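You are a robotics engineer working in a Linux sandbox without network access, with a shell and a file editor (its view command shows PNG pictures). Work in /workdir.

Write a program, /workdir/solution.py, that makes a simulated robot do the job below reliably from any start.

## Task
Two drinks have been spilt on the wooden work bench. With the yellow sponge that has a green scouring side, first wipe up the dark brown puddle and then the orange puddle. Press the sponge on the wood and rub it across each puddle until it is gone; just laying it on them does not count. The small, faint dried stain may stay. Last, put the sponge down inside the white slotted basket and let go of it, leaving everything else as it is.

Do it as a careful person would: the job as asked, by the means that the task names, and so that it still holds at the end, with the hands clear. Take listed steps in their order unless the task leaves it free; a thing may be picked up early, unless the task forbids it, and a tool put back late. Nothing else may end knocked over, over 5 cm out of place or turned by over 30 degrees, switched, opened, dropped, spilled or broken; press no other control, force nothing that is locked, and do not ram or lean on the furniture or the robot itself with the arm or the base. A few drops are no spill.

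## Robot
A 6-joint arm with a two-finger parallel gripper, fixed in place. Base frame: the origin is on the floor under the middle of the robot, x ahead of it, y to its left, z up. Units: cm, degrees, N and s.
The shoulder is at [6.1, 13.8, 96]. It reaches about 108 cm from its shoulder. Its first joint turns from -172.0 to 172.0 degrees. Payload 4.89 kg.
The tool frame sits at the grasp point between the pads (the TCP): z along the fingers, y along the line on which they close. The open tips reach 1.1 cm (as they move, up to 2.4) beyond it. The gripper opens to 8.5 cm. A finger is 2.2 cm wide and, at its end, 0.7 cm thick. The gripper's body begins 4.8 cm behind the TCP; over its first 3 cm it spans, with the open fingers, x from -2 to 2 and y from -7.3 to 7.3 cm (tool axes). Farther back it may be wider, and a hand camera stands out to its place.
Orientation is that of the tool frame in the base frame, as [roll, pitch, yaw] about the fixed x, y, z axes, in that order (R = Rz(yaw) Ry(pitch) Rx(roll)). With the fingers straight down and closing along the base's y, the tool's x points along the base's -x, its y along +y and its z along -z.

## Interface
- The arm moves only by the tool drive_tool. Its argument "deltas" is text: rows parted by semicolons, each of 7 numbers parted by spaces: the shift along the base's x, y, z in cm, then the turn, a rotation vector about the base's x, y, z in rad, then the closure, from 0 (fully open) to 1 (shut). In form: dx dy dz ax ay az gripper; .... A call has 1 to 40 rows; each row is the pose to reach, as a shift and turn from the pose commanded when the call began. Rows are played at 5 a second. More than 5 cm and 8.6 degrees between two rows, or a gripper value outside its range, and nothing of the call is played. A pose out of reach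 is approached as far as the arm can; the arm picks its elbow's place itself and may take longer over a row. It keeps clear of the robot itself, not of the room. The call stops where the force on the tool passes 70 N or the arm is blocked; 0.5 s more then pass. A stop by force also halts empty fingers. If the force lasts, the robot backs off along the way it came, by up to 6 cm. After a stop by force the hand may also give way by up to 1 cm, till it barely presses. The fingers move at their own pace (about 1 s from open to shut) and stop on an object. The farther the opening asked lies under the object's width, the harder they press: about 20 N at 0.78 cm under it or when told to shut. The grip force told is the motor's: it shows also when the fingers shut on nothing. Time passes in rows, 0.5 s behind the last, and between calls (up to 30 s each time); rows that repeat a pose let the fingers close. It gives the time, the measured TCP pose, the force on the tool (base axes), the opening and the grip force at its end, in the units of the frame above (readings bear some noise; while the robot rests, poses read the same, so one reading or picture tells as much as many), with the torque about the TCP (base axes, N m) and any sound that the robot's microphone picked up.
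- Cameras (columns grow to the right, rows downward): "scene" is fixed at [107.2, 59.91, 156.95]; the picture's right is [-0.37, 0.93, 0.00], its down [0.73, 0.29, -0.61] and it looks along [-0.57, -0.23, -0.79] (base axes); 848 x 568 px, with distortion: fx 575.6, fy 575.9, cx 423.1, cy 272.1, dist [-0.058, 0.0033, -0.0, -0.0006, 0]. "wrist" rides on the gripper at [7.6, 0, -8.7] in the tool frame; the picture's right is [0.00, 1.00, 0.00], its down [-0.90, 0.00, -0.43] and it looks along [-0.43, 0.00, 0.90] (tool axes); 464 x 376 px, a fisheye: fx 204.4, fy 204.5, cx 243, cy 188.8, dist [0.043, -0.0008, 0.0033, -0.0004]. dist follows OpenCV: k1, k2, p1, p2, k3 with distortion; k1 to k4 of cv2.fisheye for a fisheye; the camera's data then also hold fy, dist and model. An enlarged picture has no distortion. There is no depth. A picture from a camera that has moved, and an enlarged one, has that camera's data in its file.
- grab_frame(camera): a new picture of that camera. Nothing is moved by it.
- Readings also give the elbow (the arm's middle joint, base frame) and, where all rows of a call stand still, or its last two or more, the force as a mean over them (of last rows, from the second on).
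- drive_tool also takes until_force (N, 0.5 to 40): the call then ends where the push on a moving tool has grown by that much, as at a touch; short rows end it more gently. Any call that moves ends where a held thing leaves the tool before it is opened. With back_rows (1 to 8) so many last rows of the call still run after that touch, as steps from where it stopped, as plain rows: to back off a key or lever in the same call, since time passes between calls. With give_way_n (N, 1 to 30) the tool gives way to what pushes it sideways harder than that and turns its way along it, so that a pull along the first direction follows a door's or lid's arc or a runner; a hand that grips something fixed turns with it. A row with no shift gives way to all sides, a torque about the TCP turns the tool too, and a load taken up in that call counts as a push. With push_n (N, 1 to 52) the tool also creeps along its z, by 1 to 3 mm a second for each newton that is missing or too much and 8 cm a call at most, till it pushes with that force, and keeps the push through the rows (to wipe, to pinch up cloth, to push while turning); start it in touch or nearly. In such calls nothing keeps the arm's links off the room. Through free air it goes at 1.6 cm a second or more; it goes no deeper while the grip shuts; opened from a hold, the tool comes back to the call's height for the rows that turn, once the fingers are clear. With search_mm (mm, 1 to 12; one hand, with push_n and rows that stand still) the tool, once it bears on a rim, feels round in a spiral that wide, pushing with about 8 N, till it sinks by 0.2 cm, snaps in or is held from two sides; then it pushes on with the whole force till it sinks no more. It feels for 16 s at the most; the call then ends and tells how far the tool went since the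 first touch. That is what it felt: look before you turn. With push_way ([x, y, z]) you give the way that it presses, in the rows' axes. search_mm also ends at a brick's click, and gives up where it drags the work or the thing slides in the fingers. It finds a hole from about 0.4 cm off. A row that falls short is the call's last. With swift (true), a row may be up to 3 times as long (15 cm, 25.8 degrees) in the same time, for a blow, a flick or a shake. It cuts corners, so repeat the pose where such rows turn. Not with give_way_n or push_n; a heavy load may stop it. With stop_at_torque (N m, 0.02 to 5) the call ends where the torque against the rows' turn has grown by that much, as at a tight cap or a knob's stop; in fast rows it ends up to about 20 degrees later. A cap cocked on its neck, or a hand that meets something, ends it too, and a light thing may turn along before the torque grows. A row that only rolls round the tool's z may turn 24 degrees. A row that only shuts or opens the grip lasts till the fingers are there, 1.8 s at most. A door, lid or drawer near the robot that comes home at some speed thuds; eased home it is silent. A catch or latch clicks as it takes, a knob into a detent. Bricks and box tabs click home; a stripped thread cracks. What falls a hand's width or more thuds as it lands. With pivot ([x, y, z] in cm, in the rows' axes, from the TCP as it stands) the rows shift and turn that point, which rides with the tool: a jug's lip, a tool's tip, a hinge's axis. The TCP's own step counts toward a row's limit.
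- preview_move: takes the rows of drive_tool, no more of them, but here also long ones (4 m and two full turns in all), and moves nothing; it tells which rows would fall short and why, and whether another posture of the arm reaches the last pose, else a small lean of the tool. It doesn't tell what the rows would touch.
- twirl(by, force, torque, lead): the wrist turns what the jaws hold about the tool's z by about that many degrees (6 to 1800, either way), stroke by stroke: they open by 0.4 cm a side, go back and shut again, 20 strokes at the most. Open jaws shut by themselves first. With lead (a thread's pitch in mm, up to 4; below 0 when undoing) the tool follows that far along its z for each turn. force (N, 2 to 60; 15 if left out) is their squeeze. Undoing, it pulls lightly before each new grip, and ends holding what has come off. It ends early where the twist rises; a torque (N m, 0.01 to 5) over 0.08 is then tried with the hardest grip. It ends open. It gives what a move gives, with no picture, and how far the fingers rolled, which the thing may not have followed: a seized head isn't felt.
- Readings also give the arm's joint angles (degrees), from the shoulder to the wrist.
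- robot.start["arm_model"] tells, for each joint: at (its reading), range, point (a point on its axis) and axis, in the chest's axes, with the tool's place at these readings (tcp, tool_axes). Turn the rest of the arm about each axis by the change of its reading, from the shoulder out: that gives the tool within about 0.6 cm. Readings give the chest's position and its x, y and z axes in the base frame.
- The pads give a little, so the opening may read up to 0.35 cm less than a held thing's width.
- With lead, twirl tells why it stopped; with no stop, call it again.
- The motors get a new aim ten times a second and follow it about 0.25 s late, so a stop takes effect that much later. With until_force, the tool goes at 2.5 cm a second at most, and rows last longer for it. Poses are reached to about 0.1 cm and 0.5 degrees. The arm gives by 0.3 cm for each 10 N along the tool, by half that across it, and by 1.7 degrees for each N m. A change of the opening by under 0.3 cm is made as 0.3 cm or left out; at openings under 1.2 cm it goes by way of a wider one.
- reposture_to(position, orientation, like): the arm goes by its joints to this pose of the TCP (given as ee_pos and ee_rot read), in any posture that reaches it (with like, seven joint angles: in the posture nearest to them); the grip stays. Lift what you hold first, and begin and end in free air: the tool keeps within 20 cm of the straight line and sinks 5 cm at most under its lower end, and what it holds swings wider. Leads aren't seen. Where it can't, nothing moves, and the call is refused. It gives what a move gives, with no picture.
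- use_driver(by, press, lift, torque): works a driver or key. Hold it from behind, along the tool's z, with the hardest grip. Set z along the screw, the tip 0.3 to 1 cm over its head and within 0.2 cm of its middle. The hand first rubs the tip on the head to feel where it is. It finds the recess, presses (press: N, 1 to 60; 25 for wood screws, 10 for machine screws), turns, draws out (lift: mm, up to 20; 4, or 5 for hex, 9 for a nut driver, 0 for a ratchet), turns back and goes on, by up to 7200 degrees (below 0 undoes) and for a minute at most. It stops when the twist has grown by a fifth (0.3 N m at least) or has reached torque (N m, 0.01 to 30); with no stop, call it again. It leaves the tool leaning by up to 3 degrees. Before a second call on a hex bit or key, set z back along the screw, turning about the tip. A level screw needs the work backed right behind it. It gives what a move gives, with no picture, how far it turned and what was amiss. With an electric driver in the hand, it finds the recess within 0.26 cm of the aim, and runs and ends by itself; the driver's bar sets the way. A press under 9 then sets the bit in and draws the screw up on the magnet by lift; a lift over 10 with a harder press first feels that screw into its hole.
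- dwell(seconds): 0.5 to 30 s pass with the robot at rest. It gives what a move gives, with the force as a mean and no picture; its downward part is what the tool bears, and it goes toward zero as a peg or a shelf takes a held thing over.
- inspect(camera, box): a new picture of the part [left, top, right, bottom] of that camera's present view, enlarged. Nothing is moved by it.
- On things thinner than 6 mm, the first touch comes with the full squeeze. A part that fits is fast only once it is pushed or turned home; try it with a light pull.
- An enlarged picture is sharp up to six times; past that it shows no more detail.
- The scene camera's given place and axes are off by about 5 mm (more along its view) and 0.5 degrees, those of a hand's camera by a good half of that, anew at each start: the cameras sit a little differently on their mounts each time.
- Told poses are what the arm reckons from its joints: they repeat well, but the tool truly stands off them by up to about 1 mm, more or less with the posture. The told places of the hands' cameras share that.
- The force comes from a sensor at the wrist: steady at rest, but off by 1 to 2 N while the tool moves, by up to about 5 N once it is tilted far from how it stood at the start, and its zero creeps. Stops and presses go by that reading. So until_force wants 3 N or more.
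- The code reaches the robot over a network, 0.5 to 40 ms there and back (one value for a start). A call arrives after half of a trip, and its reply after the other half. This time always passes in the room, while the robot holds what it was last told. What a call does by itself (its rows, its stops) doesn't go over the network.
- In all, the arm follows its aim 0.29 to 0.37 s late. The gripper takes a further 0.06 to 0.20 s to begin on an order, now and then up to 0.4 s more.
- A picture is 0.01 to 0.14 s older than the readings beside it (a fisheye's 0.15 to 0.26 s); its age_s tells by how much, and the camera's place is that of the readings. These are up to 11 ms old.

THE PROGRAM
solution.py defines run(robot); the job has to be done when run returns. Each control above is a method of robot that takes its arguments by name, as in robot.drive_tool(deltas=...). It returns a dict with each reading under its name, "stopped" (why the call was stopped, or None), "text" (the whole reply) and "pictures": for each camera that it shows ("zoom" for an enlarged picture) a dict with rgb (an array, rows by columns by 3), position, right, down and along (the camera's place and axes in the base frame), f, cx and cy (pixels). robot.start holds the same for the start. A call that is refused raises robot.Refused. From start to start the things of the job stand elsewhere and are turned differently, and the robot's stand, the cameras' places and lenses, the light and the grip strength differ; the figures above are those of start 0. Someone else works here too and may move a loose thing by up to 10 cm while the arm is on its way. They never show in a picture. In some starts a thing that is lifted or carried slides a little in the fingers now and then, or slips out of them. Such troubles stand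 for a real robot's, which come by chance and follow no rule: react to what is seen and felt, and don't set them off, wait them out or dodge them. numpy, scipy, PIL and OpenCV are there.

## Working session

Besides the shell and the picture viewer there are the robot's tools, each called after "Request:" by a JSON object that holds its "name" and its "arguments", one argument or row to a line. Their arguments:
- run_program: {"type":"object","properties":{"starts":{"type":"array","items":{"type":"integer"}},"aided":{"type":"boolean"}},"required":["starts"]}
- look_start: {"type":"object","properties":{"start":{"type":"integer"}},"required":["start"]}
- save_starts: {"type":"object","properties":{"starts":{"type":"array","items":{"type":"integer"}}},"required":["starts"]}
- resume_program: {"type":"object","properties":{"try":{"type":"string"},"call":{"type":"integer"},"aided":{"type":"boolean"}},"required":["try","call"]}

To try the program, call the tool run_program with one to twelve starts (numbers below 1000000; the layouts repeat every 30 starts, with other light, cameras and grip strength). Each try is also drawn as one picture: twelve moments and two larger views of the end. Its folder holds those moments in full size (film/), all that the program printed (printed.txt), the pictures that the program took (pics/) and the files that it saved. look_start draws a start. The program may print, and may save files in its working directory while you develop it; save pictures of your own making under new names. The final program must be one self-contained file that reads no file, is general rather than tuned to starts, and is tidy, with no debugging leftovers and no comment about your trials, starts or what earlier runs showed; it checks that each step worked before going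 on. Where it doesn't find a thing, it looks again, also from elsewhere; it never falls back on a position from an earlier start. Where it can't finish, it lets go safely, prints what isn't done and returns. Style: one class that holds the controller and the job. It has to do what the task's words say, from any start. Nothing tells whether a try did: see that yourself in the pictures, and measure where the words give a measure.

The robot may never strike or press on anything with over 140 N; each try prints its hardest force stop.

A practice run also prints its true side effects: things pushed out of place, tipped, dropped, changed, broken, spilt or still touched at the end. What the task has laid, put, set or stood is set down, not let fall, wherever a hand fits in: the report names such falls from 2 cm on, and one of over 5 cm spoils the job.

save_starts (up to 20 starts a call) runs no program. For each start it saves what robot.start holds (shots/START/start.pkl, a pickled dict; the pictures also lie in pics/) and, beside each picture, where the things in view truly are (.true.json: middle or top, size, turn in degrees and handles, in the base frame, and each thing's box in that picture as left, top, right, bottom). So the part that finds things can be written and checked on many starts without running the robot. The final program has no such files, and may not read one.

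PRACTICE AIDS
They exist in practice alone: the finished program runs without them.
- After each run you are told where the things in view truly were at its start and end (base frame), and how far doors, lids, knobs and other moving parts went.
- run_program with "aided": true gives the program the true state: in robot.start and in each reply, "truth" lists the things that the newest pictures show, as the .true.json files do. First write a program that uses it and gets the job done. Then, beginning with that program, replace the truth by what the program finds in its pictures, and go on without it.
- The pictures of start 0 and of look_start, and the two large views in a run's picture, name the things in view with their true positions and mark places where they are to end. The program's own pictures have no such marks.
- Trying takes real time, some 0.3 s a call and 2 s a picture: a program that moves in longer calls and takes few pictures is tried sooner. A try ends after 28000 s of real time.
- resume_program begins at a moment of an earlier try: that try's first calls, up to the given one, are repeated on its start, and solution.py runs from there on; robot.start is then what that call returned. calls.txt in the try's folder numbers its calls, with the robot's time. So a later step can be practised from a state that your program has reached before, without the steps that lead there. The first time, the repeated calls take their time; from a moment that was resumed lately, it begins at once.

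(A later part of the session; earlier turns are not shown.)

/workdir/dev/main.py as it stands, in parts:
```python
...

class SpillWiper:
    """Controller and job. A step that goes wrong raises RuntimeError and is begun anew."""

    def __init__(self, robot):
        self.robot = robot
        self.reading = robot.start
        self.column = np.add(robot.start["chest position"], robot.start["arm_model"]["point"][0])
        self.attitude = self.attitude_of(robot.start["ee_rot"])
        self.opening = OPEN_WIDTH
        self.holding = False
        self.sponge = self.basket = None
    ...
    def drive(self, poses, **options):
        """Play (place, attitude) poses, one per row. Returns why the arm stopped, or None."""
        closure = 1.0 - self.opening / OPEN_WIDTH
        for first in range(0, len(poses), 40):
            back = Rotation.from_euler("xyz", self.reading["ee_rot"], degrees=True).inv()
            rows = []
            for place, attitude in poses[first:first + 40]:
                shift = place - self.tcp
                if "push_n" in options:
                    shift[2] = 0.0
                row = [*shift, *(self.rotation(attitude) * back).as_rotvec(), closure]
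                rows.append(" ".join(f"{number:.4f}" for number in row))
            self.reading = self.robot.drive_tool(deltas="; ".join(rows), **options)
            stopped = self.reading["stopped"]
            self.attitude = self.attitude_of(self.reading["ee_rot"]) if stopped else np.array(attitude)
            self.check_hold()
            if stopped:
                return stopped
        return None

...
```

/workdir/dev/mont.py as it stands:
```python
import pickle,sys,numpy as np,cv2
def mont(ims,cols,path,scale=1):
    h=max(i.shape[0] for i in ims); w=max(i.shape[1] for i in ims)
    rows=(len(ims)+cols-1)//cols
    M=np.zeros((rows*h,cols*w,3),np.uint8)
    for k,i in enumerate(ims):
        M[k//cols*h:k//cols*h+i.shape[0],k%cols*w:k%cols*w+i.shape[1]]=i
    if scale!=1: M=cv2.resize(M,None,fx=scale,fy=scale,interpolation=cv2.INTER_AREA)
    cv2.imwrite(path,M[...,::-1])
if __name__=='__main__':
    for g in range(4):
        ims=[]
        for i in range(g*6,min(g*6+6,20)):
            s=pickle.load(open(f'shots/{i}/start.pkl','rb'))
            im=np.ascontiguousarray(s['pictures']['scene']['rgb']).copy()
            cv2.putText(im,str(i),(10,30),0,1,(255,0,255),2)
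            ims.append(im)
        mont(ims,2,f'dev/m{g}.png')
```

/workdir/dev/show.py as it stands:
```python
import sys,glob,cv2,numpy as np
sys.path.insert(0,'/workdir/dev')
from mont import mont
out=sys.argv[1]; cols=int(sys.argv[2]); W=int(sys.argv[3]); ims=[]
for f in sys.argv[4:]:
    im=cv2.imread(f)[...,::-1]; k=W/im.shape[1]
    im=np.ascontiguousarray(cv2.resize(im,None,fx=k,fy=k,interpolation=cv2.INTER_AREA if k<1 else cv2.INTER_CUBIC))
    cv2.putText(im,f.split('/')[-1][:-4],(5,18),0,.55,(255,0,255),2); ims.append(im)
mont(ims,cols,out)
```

View /workdir/runs/006_start4/film.png

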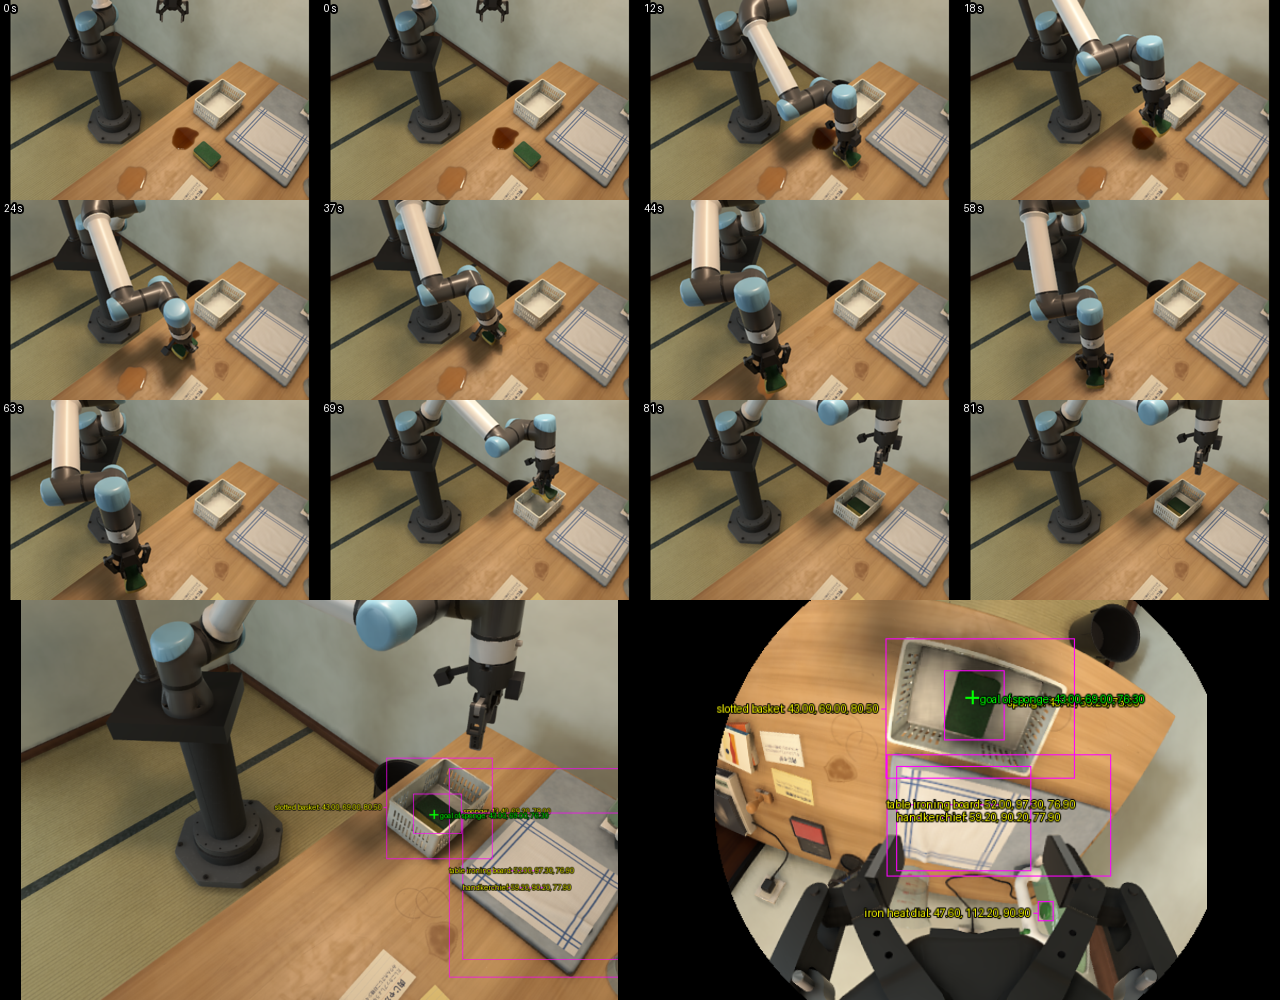

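```bash
cd /workdir && python3 dev/show.py /tmp/a.png 4 400 $(ls runs/006_start4/pics/*_wrist.png | tail -16)
```

```text
(no output)
```

View /tmp/a.png

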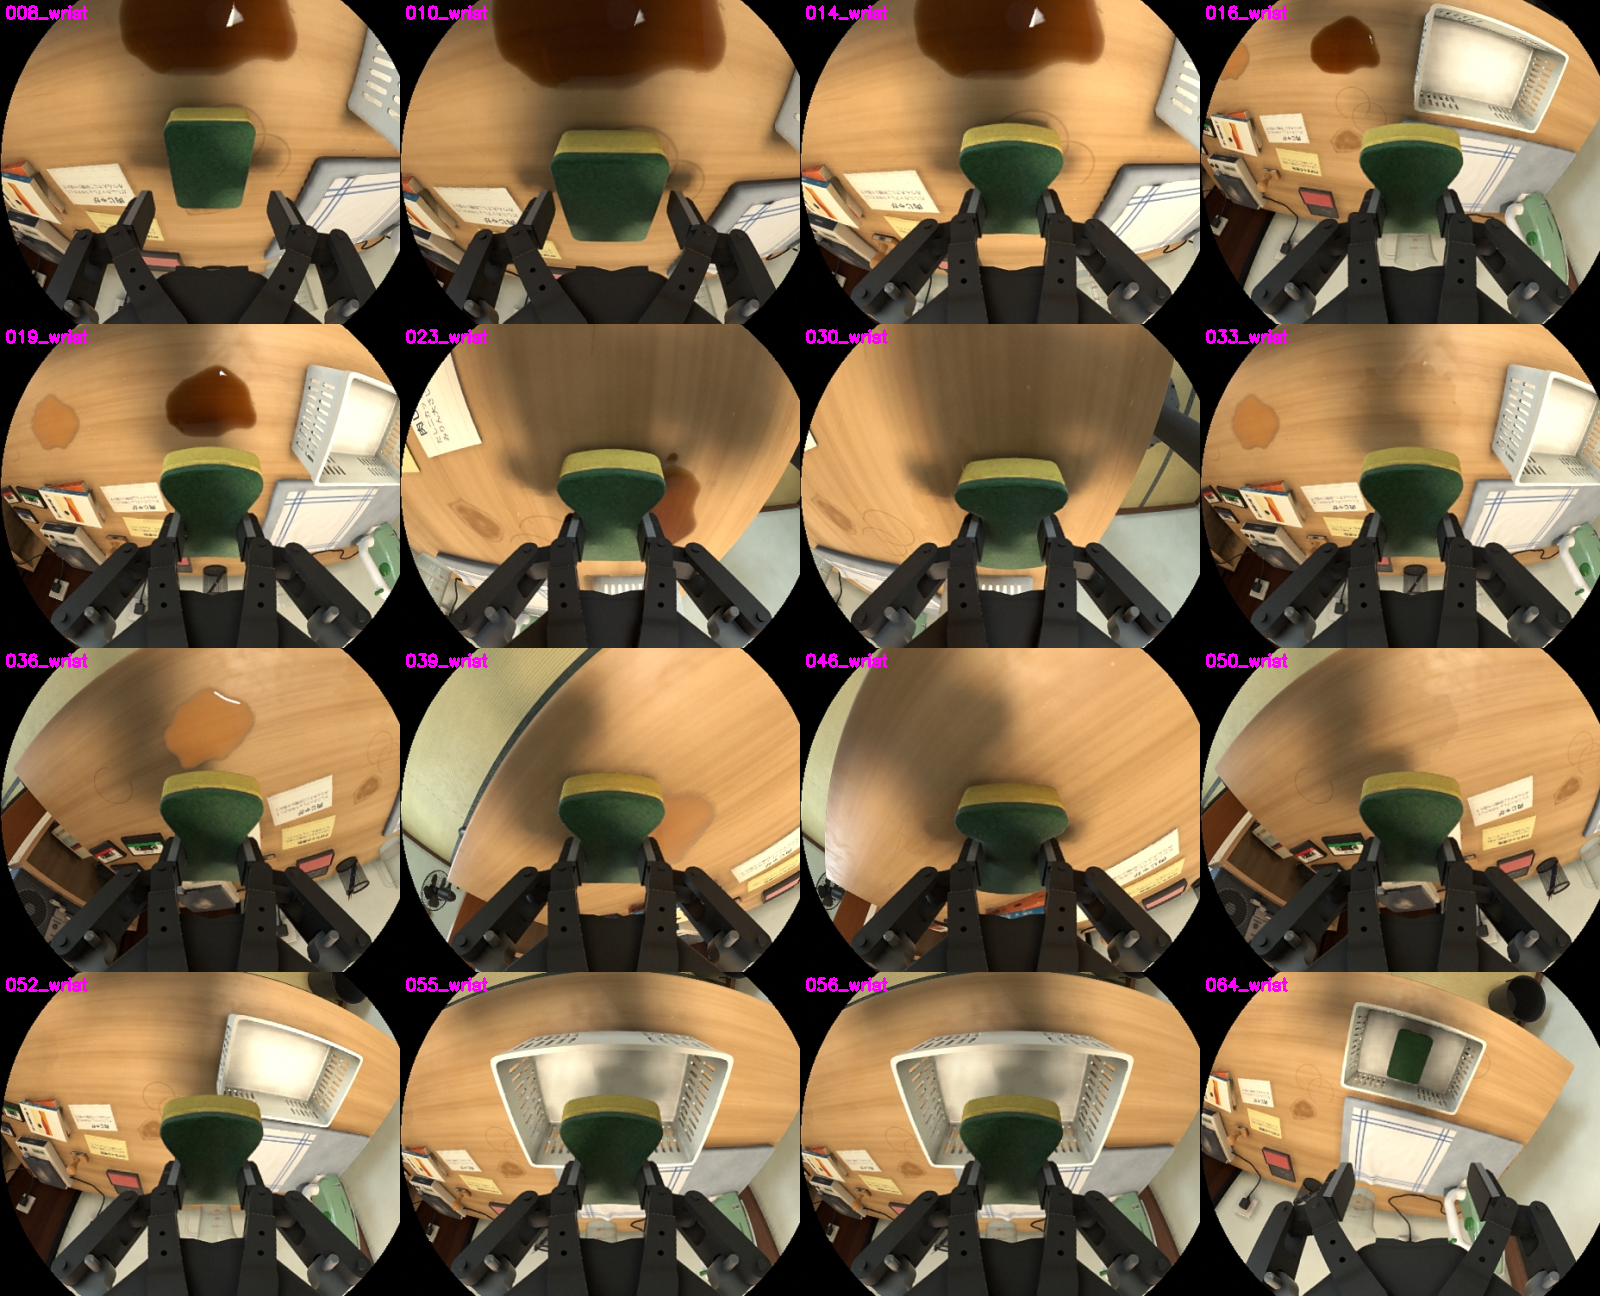

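```bash
cd /workdir && python3 - <<'EOF'
import re
s=open('dev/main.py').read()
s=re.sub(r'print\(("   .*)  # DEBUG', r'dbg(\1  # DEBUG', s)
s=s.replace('''

class SpillWiper:''','''
def dbg(*a):  # DEBUG
    with open("dbg.txt", "a") as f: print(*a, file=f)  # DEBUG

class SpillWiper:''')
s=s.replace('''            stopped = self.reading["stopped"]
''','''            stopped = self.reading["stopped"]
            dbg("      drive", len(rows), list(options), self.reading["clock"], self.reading["ee_pos"], self.reading["wrist_force"], self.reading["grip_width"], self.reading["gripper_force"], stopped, [v for k, v in self.reading.items() if "sound" in k or "heard" in k])  # DEBUG
''')
open('dev/main.py','w').write(s)
EOF
cp dev/main.py solution.py; grep -n DEBUG solution.py | cut -c1-100
```

```text
38:def dbg(*a):  # DEBUG
39:    with open("dbg.txt", "a") as f: print(*a, file=f)  # DEBUG
156:            dbg("      drive", len(rows), list(options), self.reading["clock"], self.reading["ee
390:        dbg("   hold", ((low + high) / 2).round(2), (high - low).round(2), "F", self.reading["gr
450:        dbg("   basket", self.basket)  # DEBUG
509:        dbg("   sponge", seen.centre.round(2), round(seen.yaw, 1), round(seen.length, 1), round(
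531:        dbg("   grasp", grasp)  # DEBUG
537:        self.measure_hold()  # DEBUG
550:        dbg("   touch", touched, round(tips, 2), self.reading["wrist_force"])  # DEBUG
617:        dbg("   plan", plan.attitude.round(), len(plan.lanes), "missed %.3f room %.1f" % (plan.m
619:        dbg("   air", self.reading["wrist_force"])  # DEBUG
621:        self.measure_hold()  # DEBUG
625:            dbg("   lane", self.tcp, self.reading["wrist_force"], stopped, self.reading["clock"]
628:        self.measure_hold()  # DEBUG
635:            dbg("   remains", height, None if remains is None else len(remains) / 64)  # DEBUG
666:            dbg("   basket", seen)  # DEBUG
673:        self.measure_hold()  # DEBUG
682:        dbg("   end", self.sponge, self.basket)  # DEBUG
```

Request:
{"name": "run_program", "arguments": {
  "starts": [0,1,2,3,5,6,7,8,9,10]
}}

```text
start 0: the program ran to its end; ended at 101 s after 66 calls; force stops 0; side effects: none; picture: runs/007_start0/film.png
truly, at the start (base frame, cm): sponge middle [75.9, 58.0, 77.6]; white basket top [51.8, 64.9, 76.3], turned -46.0 degrees
truly, at the end (base frame, cm): sponge middle [52.2, 64.8, 78.0]; white basket top [51.8, 64.9, 76.3], turned -46.0 degrees; slotted basket middle [51.8, 64.9, 80.5], turned -49.0 degrees; handkerchief middle [69.6, 84.8, 77.9], its own corners [[52.0, 86.0, 77.9], [68.5, 67.4, 78.0], [86.9, 84.1, 77.9], [70.9, 102.2, 78.1]], 100% lying open; table ironing board middle [63.0, 92.4, 76.9], turned -49.0 degrees; iron heat dial middle [59.7, 107.6, 90.9], turned to 0.0 degrees (shut 0.0, open 270.0)
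truly, parts that move: right bench drawer slides from 0 (shut) to 320 (open) mm: 0 at the start, 0 to 0 on the way, 0 at the end; left bench drawer slides from 0 (shut) to 320 (open) mm: 0 at the start, 0 to 0 on the way, 0 at the end; disc player play key slides from 0 (shut) to 2 (open) mm: -0 at the start, -0 to -0 on the way, -0 at the end; disc player skip key slides from 0 (shut) to 2 (open) mm: -0 at the start, -0 to -0 on the way, -0 at the end; disc player open catch slides from 0 (shut) to 6 (open) mm: -0 at the start, -0 to -0 on the way, -0 at the end; disc player lid turns from 0 (shut) to 100 (open) degrees: 0.1 at the start, 0.1 to 0.1 on the way, 0.1 at the end; iron heat dial turns from 0 (shut) to 270 (open) degrees: 0 at the start, 0 to 0 on the way, 0 at the end
Both puddles are wiped up and the sponge lies in the basket.

start 1: the program ran to its end; ended at 348 s after 296 calls; force stops 0; side effects: sponge was laid on the spill, not wiped over it; picture: runs/007_start1/film.png
truly, at the start (base frame, cm): sponge middle [68.0, 72.3, 77.6]
truly, at the end (base frame, cm): sponge middle [68.0, 72.3, 77.6]; recipe card middle [84.4, 63.3, 76.1], turned -35.0 degrees; recipe card middle [89.5, 72.1, 76.1], turned -42.0 degrees; slotted basket middle [43.1, 74.4, 80.5], turned -39.0 degrees; handkerchief middle [57.2, 97.1, 77.9], its own corners [[39.6, 95.3, 77.9], [59.1, 79.8, 78.0], [74.3, 99.4, 77.9], [55.5, 114.5, 78.1]], 100% lying open; ink pad middle [98.6, 87.2, 76.8], turned -39.0 degrees; rubber stamp middle [101.9, 69.1, 79.9], turned -39.0 degrees; pen middle [91.9, 98.9, 82.5], turned -49.0 degrees; new paperback middle [98.2, 53.7, 78.2], turned -46.0 degrees; paperback book middle [98.2, 53.4, 76.8], turned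 -33.0 degrees; pen pot middle [92.3, 100.1, 80.9], turned -39.0 degrees; pen middle [93.2, 100.0, 82.4], turned -53.0 degrees; table ironing board middle [49.3, 103.5, 76.9], turned -39.0 degrees; measuring jug middle [78.2, 109.6, 83.2], turned -39.0 degrees
Trying again: the fingers could not be set around the sponge.
Trying again: the fingers could not be set around the sponge.
Trying again: the fingers could not be set around the sponge.
Trying again: the fingers could not be set around the sponge.
Trying again: the fingers could not be set around the sponge.
Giving up: the fingers could not be set around the sponge. Not done: wipe up the brown puddle; wipe up the orange puddle; put the sponge in the basket.

start 2: the program ran to its end; ended at 82 s after 51 calls; force stops 0; side effects: none; picture: runs/007_start2/film.png
truly, at the start (base frame, cm): sponge middle [59.4, 49.3, 77.6]; white basket top [38.9, 76.4, 76.3], turned -36.0 degrees
truly, at the end (base frame, cm): sponge middle [39.1, 76.3, 78.0]; white basket top [38.9, 76.4, 76.3], turned -36.0 degrees; slotted basket middle [38.9, 76.4, 80.5], turned -39.0 degrees; handkerchief middle [52.9, 99.2, 77.9], its own corners [[35.4, 97.2, 77.9], [54.9, 81.8, 78.0], [70.1, 101.4, 77.9], [51.2, 116.5, 78.1]], 100% lying open; table ironing board middle [45.0, 105.5, 76.9], turned -39.0 degrees; left bench drawer middle [39.7, 84.6, 64.5], slid to 0.0 (shut 0.0, open 32.0); iron heat dial middle [39.2, 119.8, 90.9], turned to 0.0 degrees (shut 0.0, open 270.0)
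truly, parts that move: right bench drawer slides from 0 (shut) to 320 (open) mm: 0 at the start, 0 to 0 on the way, 0 at the end; left bench drawer slides from 0 (shut) to 320 (open) mm: 0 at the start, 0 to 0 on the way, 0 at the end; disc player play key slides from 0 (shut) to 2 (open) mm: -0 at the start, -0 to -0 on the way, -0 at the end; disc player skip key slides from 0 (shut) to 2 (open) mm: -0 at the start, -0 to -0 on the way, -0 at the end; disc player open catch slides from 0 (shut) to 6 (open) mm: -0 at the start, -0 to -0 on the way, -0 at the end; disc player lid turns from 0 (shut) to 100 (open) degrees: 0.1 at the start, 0.1 to 0.1 on the way, 0.1 at the end; iron heat dial turns from 0 (shut) to 270 (open) degrees: 0 at the start, 0 to 0 on the way, 0 at the end
Both puddles are wiped up and the sponge lies in the basket.

start 3: the program ran to its end; ended at 99 s after 65 calls; force stops 0; side effects: none; picture: runs/007_start3/film.png
truly, at the start (base frame, cm): sponge middle [80.1, 43.6, 77.6]; white basket top [53.9, 68.5, 76.3], turned -47.0 degrees
truly, at the end (base frame, cm): sponge middle [53.9, 68.7, 78.0]; white basket top [53.9, 68.5, 76.3], turned -47.0 degrees; slotted basket middle [53.9, 68.5, 80.5], turned -50.0 degrees; handkerchief middle [71.8, 88.4, 77.9], its own corners [[54.2, 89.7, 77.9], [70.6, 71.0, 78.0], [89.1, 87.5, 77.9], [73.3, 105.7, 78.1]], 100% lying open; table ironing board middle [65.2, 96.0, 76.9], turned -50.0 degrees; left bench drawer middle [56.2, 76.5, 64.5], slid to 0.0 (shut 0.0, open 32.0); iron heat dial middle [62.1, 111.2, 90.9], turned to 0.0 degrees (shut 0.0, open 270.0)
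truly, parts that move: right bench drawer slides from 0 (shut) to 320 (open) mm: 0 at the start, 0 to 0 on the way, 0 at the end; left bench drawer slides from 0 (shut) to 320 (open) mm: 0 at the start, 0 to 0 on the way, 0 at the end; disc player play key slides from 0 (shut) to 2 (open) mm: -0 at the start, -0 to -0 on the way, -0 at the end; iron heat dial turns from 0 (shut) to 270 (open) degrees: 0 at the start, 0 to 0 on the way, 0 at the end; disc player skip key slides from 0 (shut) to 2 (open) mm: -0 at the start, -0 to -0 on the way, -0 at the end; disc player open catch slides from 0 (shut) to 6 (open) mm: -0 at the start, -0 to -0 on the way, -0 at the end; disc player lid turns from 0 (shut) to 100 (open) degrees: 0.1 at the start, 0.1 to 0.1 on the way, 0.1 at the end
Both puddles are wiped up and the sponge lies in the basket.

start 5: the program ran to its end; ended at 285 s after 271 calls; force stops 0; side effects: sponge was laid on the spill, not wiped over it; picture: runs/007_start5/film.png
truly, at the start (base frame, cm): sponge middle [70.2, 73.9, 77.6]; white basket top [45.5, 74.5, 76.3], turned -39.0 degrees
truly, at the end (base frame, cm): sponge middle [70.2, 73.9, 77.6]; white basket top [45.5, 74.5, 76.3], turned -39.0 degrees; recipe card middle [86.3, 61.7, 76.1], turned -38.0 degrees; recipe card middle [91.8, 70.2, 76.1], turned -45.0 degrees; slotted basket middle [45.5, 74.5, 80.5], turned -42.0 degrees; handkerchief middle [60.5, 96.6, 77.9], its own corners [[42.9, 95.5, 77.9], [61.7, 79.2, 78.0], [77.7, 98.1, 77.9], [59.6, 114.0, 78.1]], 100% lying open; ink pad middle [101.5, 85.0, 76.8], turned -42.0 degrees; pen middle [95.3, 96.9, 82.5], turned -52.0 degrees; left bench drawer middle [46.7, 82.7, 64.5], slid to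 0.0 (shut 0.0, open 32.0); rubber stamp middle [104.0, 66.7, 79.9], turned -42.0 degrees; pen pot middle [95.8, 98.1, 80.9], turned -42.0 degrees; pen middle [96.6, 97.9, 82.4], turned -56.0 degrees; table ironing board middle [52.9, 103.3, 76.9], turned -42.0 degrees; measuring jug middle [82.0, 108.2, 83.2], turned -42.0 degrees; new paperback middle [99.7, 51.6, 78.2], turned -49.0 degrees; paperback book middle [99.7, 51.2, 76.8], turned -36.0 degrees
truly, parts that move: left bench drawer slides from 0 (shut) to 320 (open) mm: 0 at the start, 0 to 0 on the way, 0 at the end
Trying again: the fingers could not be set around the sponge.
Trying again: the fingers could not be set around the sponge.
Trying again: the fingers could not be set around the sponge.
Trying again: the fingers could not be set around the sponge.
Trying again: the fingers could not be set around the sponge.
Giving up: the fingers could not be set around the sponge. Not done: wipe up the brown puddle; wipe up the orange puddle; put the sponge in the basket.

start 6: the program ran to its end; ended at 95 s after 60 calls; force stops 0; side effects: none; picture: runs/007_start6/film.png
truly, at the start (base frame, cm): sponge middle [76.0, 42.3, 77.6]; white basket top [44.3, 67.5, 76.3], turned -43.0 degrees
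truly, at the end (base frame, cm): sponge middle [44.4, 67.4, 78.0]; white basket top [44.3, 67.5, 76.3], turned -43.0 degrees; slotted basket middle [44.3, 67.5, 80.5], turned -46.0 degrees; handkerchief middle [61.1, 88.3, 77.9], its own corners [[43.5, 88.7, 77.9], [60.8, 70.8, 78.0], [78.4, 88.3, 77.9], [61.6, 105.7, 78.1]], 100% lying open; table ironing board middle [54.1, 95.6, 76.9], turned -46.0 degrees; iron heat dial middle [50.2, 110.6, 90.9], turned to 0.0 degrees (shut 0.0, open 270.0)
truly, parts that move: disc player open catch slides from 0 (shut) to 6 (open) mm: -0 at the start, -0 to -0 on the way, -0 at the end; disc player skip key slides from 0 (shut) to 2 (open) mm: -0 at the start, -0 to -0 on the way, -0 at the end; disc player play key slides from 0 (shut) to 2 (open) mm: -0 at the start, -0 to -0 on the way, -0 at the end; disc player lid turns from 0 (shut) to 100 (open) degrees: 0.1 at the start, 0.1 to 0.1 on the way, 0.1 at the end; iron heat dial turns from 0 (shut) to 270 (open) degrees: 0 at the start, 0 to 0 on the way, 0 at the end
Both puddles are wiped up and the sponge lies in the basket.

start 7: the program ran to its end; ended at 83 s after 52 calls; force stops 0; side effects: none; picture: runs/007_start7/film.png
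truly, at the start (base frame, cm): sponge middle [66.1, 40.6, 77.6]; white basket top [43.5, 73.1, 76.3], turned -41.0 degrees
truly, at the end (base frame, cm): sponge middle [44.0, 73.1, 78.0]; white basket top [43.5, 73.1, 76.3], turned -41.0 degrees; slotted basket middle [43.5, 73.1, 80.5], turned -44.0 degrees; handkerchief middle [59.5, 94.5, 77.9], its own corners [[41.8, 94.2, 77.9], [59.9, 77.1, 78.0], [76.8, 95.3, 77.9], [59.3, 112.0, 78.1]], 100% lying open; table ironing board middle [52.2, 101.5, 76.9], turned -44.0 degrees; iron heat dial middle [47.7, 116.4, 90.9], turned to 0.0 degrees (shut 0.0, open 270.0)
truly, parts that move: right bench drawer slides from 0 (shut) to 320 (open) mm: 0 at the start, 0 to 0 on the way, 0 at the end; left bench drawer slides from 0 (shut) to 320 (open) mm: 0 at the start, 0 to 0 on the way, 0 at the end; disc player play key slides from 0 (shut) to 2 (open) mm: -0 at the start, -0 to -0 on the way, -0 at the end; disc player skip key slides from 0 (shut) to 2 (open) mm: -0 at the start, -0 to -0 on the way, -0 at the end; disc player open catch slides from 0 (shut) to 6 (open) mm: -0 at the start, -0 to -0 on the way, -0 at the end; disc player lid turns from 0 (shut) to 100 (open) degrees: 0.1 at the start, 0.1 to 0.1 on the way, 0.1 at the end; iron heat dial turns from 0 (shut) to 270 (open) degrees: 0 at the start, 0 to 0 on the way, 0 at the end
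Both puddles are wiped up and the sponge lies in the basket.

start 8: the program ran to its end; ended at 93 s after 63 calls; force stops 0; side effects: none; picture: runs/007_start8/film.png
truly, at the start (base frame, cm): sponge middle [72.3, 31.1, 77.6]; white basket top [54.9, 63.3, 76.3], turned -47.0 degrees; slotted basket middle [54.9, 63.3, 80.5], turned -50.0 degrees
truly, at the end (base frame, cm): sponge middle [55.1, 63.3, 78.0]; white basket top [54.9, 63.3, 76.3], turned -47.0 degrees; slotted basket middle [54.9, 63.3, 80.5], turned -50.0 degrees; handkerchief middle [72.9, 83.0, 77.9], its own corners [[55.4, 84.5, 77.9], [71.6, 65.7, 78.0], [90.2, 82.0, 77.9], [74.6, 100.4, 78.1]], 100% lying open; table ironing board middle [66.4, 90.7, 76.9], turned -50.0 degrees; left bench drawer middle [57.3, 71.2, 64.5], slid to 0.0 (shut 0.0, open 32.0); iron heat dial middle [63.4, 106.0, 90.9], turned to 0.0 degrees (shut 0.0, open 270.0)
truly, parts that move: right bench drawer slides from 0 (shut) to 320 (open) mm: 0 at the start, 0 to 0 on the way, 0 at the end; left bench drawer slides from 0 (shut) to 320 (open) mm: 0 at the start, 0 to 0 on the way, 0 at the end; iron heat dial turns from 0 (shut) to 270 (open) degrees: 0 at the start, 0 to 0 on the way, 0 at the end; disc player play key slides from 0 (shut) to 2 (open) mm: -0 at the start, -0 to -0 on the way, -0 at the end; disc player skip key slides from 0 (shut) to 2 (open) mm: -0 at the start, -0 to -0 on the way, -0 at the end; disc player open catch slides from 0 (shut) to 6 (open) mm: -0 at the start, -0 to -0 on the way, -0 at the end; disc player lid turns from 0 (shut) to 100 (open) degrees: 0.1 at the start, 0.1 to 0.1 on the way, 0.1 at the end
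Both puddles are wiped up and the sponge lies in the basket.

start 9: the program ran to its end; ended at 105 s after 66 calls; force stops 0; side effects: none; picture: runs/007_start9/film.png
truly, at the start (base frame, cm): sponge middle [70.5, 67.0, 77.6]; white basket top [42.1, 73.3, 76.3], turned -38.0 degrees
truly, at the end (base frame, cm): sponge middle [42.6, 73.6, 78.0]; white basket top [42.1, 73.3, 76.3], turned -38.0 degrees; slotted basket middle [42.1, 73.3, 80.5], turned -41.0 degrees; handkerchief middle [56.8, 95.6, 77.9], its own corners [[39.2, 94.3, 77.9], [58.2, 78.3, 78.0], [74.0, 97.4, 77.9], [55.6, 113.0, 78.1]], 100% lying open; table ironing board middle [49.1, 102.2, 76.9], turned -41.0 degrees; iron heat dial middle [43.7, 116.7, 90.9], turned to 0.0 degrees (shut 0.0, open 270.0)
truly, parts that move: disc player play key slides from 0 (shut) to 2 (open) mm: -0 at the start, -0 to -0 on the way, -0 at the end; disc player skip key slides from 0 (shut) to 2 (open) mm: -0 at the start, -0 to -0 on the way, -0 at the end; disc player open catch slides from 0 (shut) to 6 (open) mm: -0 at the start, -0 to -0 on the way, -0 at the end; disc player lid turns from 0 (shut) to 100 (open) degrees: 0.1 at the start, 0.1 to 0.1 on the way, 0.1 at the end; iron heat dial turns from 0 (shut) to 270 (open) degrees: 0 at the start, 0 to 0 on the way, 0 at the end
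Both puddles are wiped up and the sponge lies in the basket.

start 10: the program ran to its end; ended at 85 s after 51 calls; force stops 0; side effects: none; picture: runs/007_start10/film.png
truly, at the start (base frame, cm): sponge middle [86.9, 41.0, 77.6]; white basket top [56.0, 66.0, 76.3], turned -44.0 degrees
truly, at the end (base frame, cm): sponge middle [55.6, 65.9, 78.0]; white basket top [56.0, 66.0, 76.3], turned -44.0 degrees; slotted basket middle [56.0, 66.0, 80.5], turned -47.0 degrees; handkerchief middle [73.1, 86.5, 77.9], its own corners [[55.5, 87.2, 77.9], [72.6, 69.1, 78.0], [90.4, 86.3, 77.9], [73.9, 103.9, 78.1]], 100% lying open; table ironing board middle [66.2, 93.9, 76.9], turned -47.0 degrees; left bench drawer middle [58.0, 74.0, 64.5], slid to 0.0 (shut 0.0, open 32.0); iron heat dial middle [62.5, 109.0, 90.9], turned to 0.0 degrees (shut 0.0, open 270.0)
truly, parts that move: right bench drawer slides from 0 (shut) to 320 (open) mm: 0 at the start, 0 to 0 on the way, 0 at the end; disc player open catch slides from 0 (shut) to 6 (open) mm: -0 at the start, -0 to -0 on the way, -0 at the end; left bench drawer slides from 0 (shut) to 320 (open) mm: 0 at the start, 0 to 0 on the way, 0 at the end; disc player play key slides from 0 (shut) to 2 (open) mm: -0 at the start, -0 to -0 on the way, -0 at the end; disc player skip key slides from 0 (shut) to 2 (open) mm: -0 at the start, -0 to -0 on the way, -0 at the end; disc player lid turns from 0 (shut) to 100 (open) degrees: 0.1 at the start, 0.1 to 0.1 on the way, 0.1 at the end; iron heat dial turns from 0 (shut) to 270 (open) degrees: 0 at the start, 0 to 0 on the way, 0 at the end
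Both puddles are wiped up and the sponge lies in the basket.
```

```bash
cd /workdir; for i in 1 5; do echo == $i; head -32 runs/007_start$i/dbg.txt | cut -c1-170; done; python3 dev/show.py /tmp/a.png 4 400 $(ls runs/007_start1/pics/*_wrist.png | sed -n 2,5p) $(ls runs/007_start5/pics/*_wrist.png | sed -n 2,5p)
```

```text
== 1
      drive 13 [] 3.5 [63.04, 62.27, 106.76] [-0.7, 0.5, -0.1] 8.52 0.0 None []
      drive 11 [] 6.6 [68.49, 71.74, 89.46] [0.5, -0.8, -0.5] 8.52 0.1 None []
   sponge [68.09 72.6 ] 108.4 9.7 6.5 z 89.46
      drive 4 [] 8.1 [68.24, 72.15, 82.72] [0.4, 0.0, -0.1] 8.52 0.0 None []
   sponge [68.03 72.62] 108.4 10.1 6.6 z 82.72
      drive 8 ['until_force'] 10.4 [68.23, 72.13, 79.16] [0.1, 0.3, -0.3] 8.52 0.0 None []
      drive 7 [] 12.4 [68.11, 72.01, 91.42] [0.3, -0.1, -0.5] 8.52 0.1 None []
      drive 11 [] 15.3 [65.2, 69.24, 102.76] [-0.1, 0.8, -0.8] 8.52 0.0 None []
      drive 11 [] 18.2 [68.61, 71.85, 89.51] [0.6, -0.4, -0.2] 8.52 0.1 None []
   sponge [68.12 72.53] 108.4 9.6 6.4 z 89.51
      drive 4 [] 19.6 [68.28, 72.09, 82.73] [0.6, -0.1, -0.1] 8.52 0.1 None []
   sponge [68.05 72.55] 108.4 10.0 6.5 z 82.73
      drive 8 ['until_force'] 21.9 [68.26, 72.07, 79.03] [0.1, 0.0, -0.2] 8.52 0.0 None []
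      drive 7 [] 24.1 [68.09, 71.92, 91.59] [1.1, -0.5, -0.9] 8.52 0.1 None []
      drive 11 [] 26.9 [65.2, 69.2, 102.7] [0.6, 0.6, 0.2] 8.52 0.0 None []
      drive 11 [] 29.8 [68.63, 71.89, 89.44] [0.4, -0.1, -0.3] 8.52 0.0 None []
   sponge [68.08 72.54] 108.4 9.7 6.4 z 89.44
      drive 4 [] 31.3 [68.18, 72.13, 82.68] [0.6, -0.3, -0.2] 8.52 0.1 None []
   sponge [68.05 72.61] 108.4 10.1 6.6 z 82.68
      drive 8 ['until_force'] 33.6 [68.27, 72.13, 79.16] [0.6, -0.1, 0.2] 8.52 0.1 None []
   sponge [68.35 71.53] 109.3 8.1 6.8 z 79.16
      drive 6 [] 35.5 [68.29, 72.06, 89.45] [0.0, -0.1, -0.8] 8.52 0.0 None []
      drive 3 [] 36.7 [68.54, 71.1, 89.53] [0.4, 0.4, -0.3] 8.52 0.0 None []
   sponge [68.13 72.56] 108.4 9.7 6.4 z 89.53
      drive 4 [] 38.2 [68.2, 72.07, 82.69] [0.1, 0.1, 0.3] 8.52 0.0 None []
   sponge [68.03 72.6 ] 108.4 10.2 6.6 z 82.69
      drive 8 ['until_force'] 40.5 [68.29, 72.06, 79.06] [0.6, 0.1, -0.2] 8.52 0.0 None []
   sponge [68.4 71.3] 109.8 7.8 6.7 z 79.06
      drive 6 [] 42.5 [68.3, 72.04, 89.5] [0.5, -0.2, -0.6] 8.52 0.0 None []
      drive 3 [] 43.7 [68.56, 70.85, 89.5] [0.1, 0.0, -1.0] 8.52 0.0 None []
   sponge [68.07 72.56] 108.4 9.7 6.4 z 89.5
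      drive 4 [] 45.2 [68.21, 72.16, 82.7] [0.9, 0.1, -0.7] 8.52 0.1 None []
== 5
      drive 16 [] 4.0 [64.36, 62.53, 106.66] [0.4, -0.4, -0.6] 8.51 0.1 None []
      drive 9 [] 6.8 [70.24, 73.03, 89.56] [0.3, -0.5, -0.1] 8.51 0.0 None []
   sponge [70.32 73.53] 91.0 9.8 6.4 z 89.56
      drive 4 [] 8.3 [70.27, 72.96, 82.71] [0.3, 0.2, 0.2] 8.51 0.0 None []
   sponge [70.32 73.59] 90.0 10.1 6.5 z 82.71
      drive 8 ['until_force'] 10.6 [70.34, 73.09, 79.06] [0.3, -0.4, 0.2] 8.51 0.1 None []
   sponge [70.31 72.28] 91.8 7.8 6.7 z 79.06
      drive 6 [] 12.5 [70.32, 73.02, 89.48] [0.0, -0.6, -0.3] 8.51 0.0 None []
      drive 3 [] 13.8 [70.35, 71.81, 89.53] [0.1, -0.6, -0.4] 8.51 0.0 None []
   sponge [70.37 73.53] 90.0 9.8 6.4 z 89.53
      drive 4 [] 15.2 [70.4, 73.04, 82.68] [0.1, -0.9, -0.1] 8.51 0.0 None []
   sponge [70.37 73.59] 90.0 10.1 6.5 z 82.68
      drive 8 ['until_force'] 17.5 [70.39, 73.05, 79.07] [0.2, -0.2, 0.1] 8.51 0.2 None []
   sponge [70.31 72.53] 90.0 8.1 6.6 z 79.07
      drive 6 [] 19.4 [70.38, 73.04, 89.55] [0.5, -0.5, -0.8] 8.51 0.1 None []
      drive 3 [] 20.7 [70.28, 72.05, 89.52] [0.3, -0.4, -0.1] 8.51 0.0 None []
   sponge [70.4  73.47] 90.9 9.7 6.3 z 89.52
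      drive 4 [] 22.2 [70.41, 72.96, 82.61] [0.5, -0.5, 0.2] 8.51 0.1 None []
   sponge [70.34 73.65] 91.1 10.2 6.5 z 82.61
      drive 8 ['until_force'] 24.5 [70.42, 73.01, 79.17] [0.2, -0.6, 0.1] 8.51 0.1 None []
   sponge [70.4  72.46] 90.0 8.1 6.6 z 79.17
      drive 6 [] 26.4 [70.45, 73.04, 89.51] [0.3, -0.4, -0.5] 8.51 0.0 None []
      drive 3 [] 27.6 [70.33, 71.95, 89.43] [0.2, -0.4, -0.9] 8.51 0.1 None []
   sponge [70.41 73.48] 90.9 9.8 6.4 z 89.43
      drive 4 [] 29.1 [70.52, 72.99, 82.76] [0.1, -0.4, 0.2] 8.51 0.1 None []
   sponge [70.35 73.6 ] 91.1 10.1 6.5 z 82.76
      drive 8 ['until_force'] 31.4 [70.39, 72.99, 79.01] [0.4, -0.3, 0.8] 8.51 0.1 None []
   sponge [70.26 72.37] 92.5 8.1 6.7 z 79.01
      drive 6 [] 33.3 [70.36, 72.97, 89.54] [0.3, -0.7, -0.4] 8.51 0.0 None []
      drive 3 [] 34.6 [70.24, 71.89, 89.51] [0.3, -0.2, -0.1] 8.51 0.0 None []
   sponge [70.42 73.5 ] 91.6 9.9 6.4 z 89.51
      drive 4 [] 36.1 [70.42, 72.99, 82.65] [0.2, -0.2, 0.2] 8.51 0.0 None []
```

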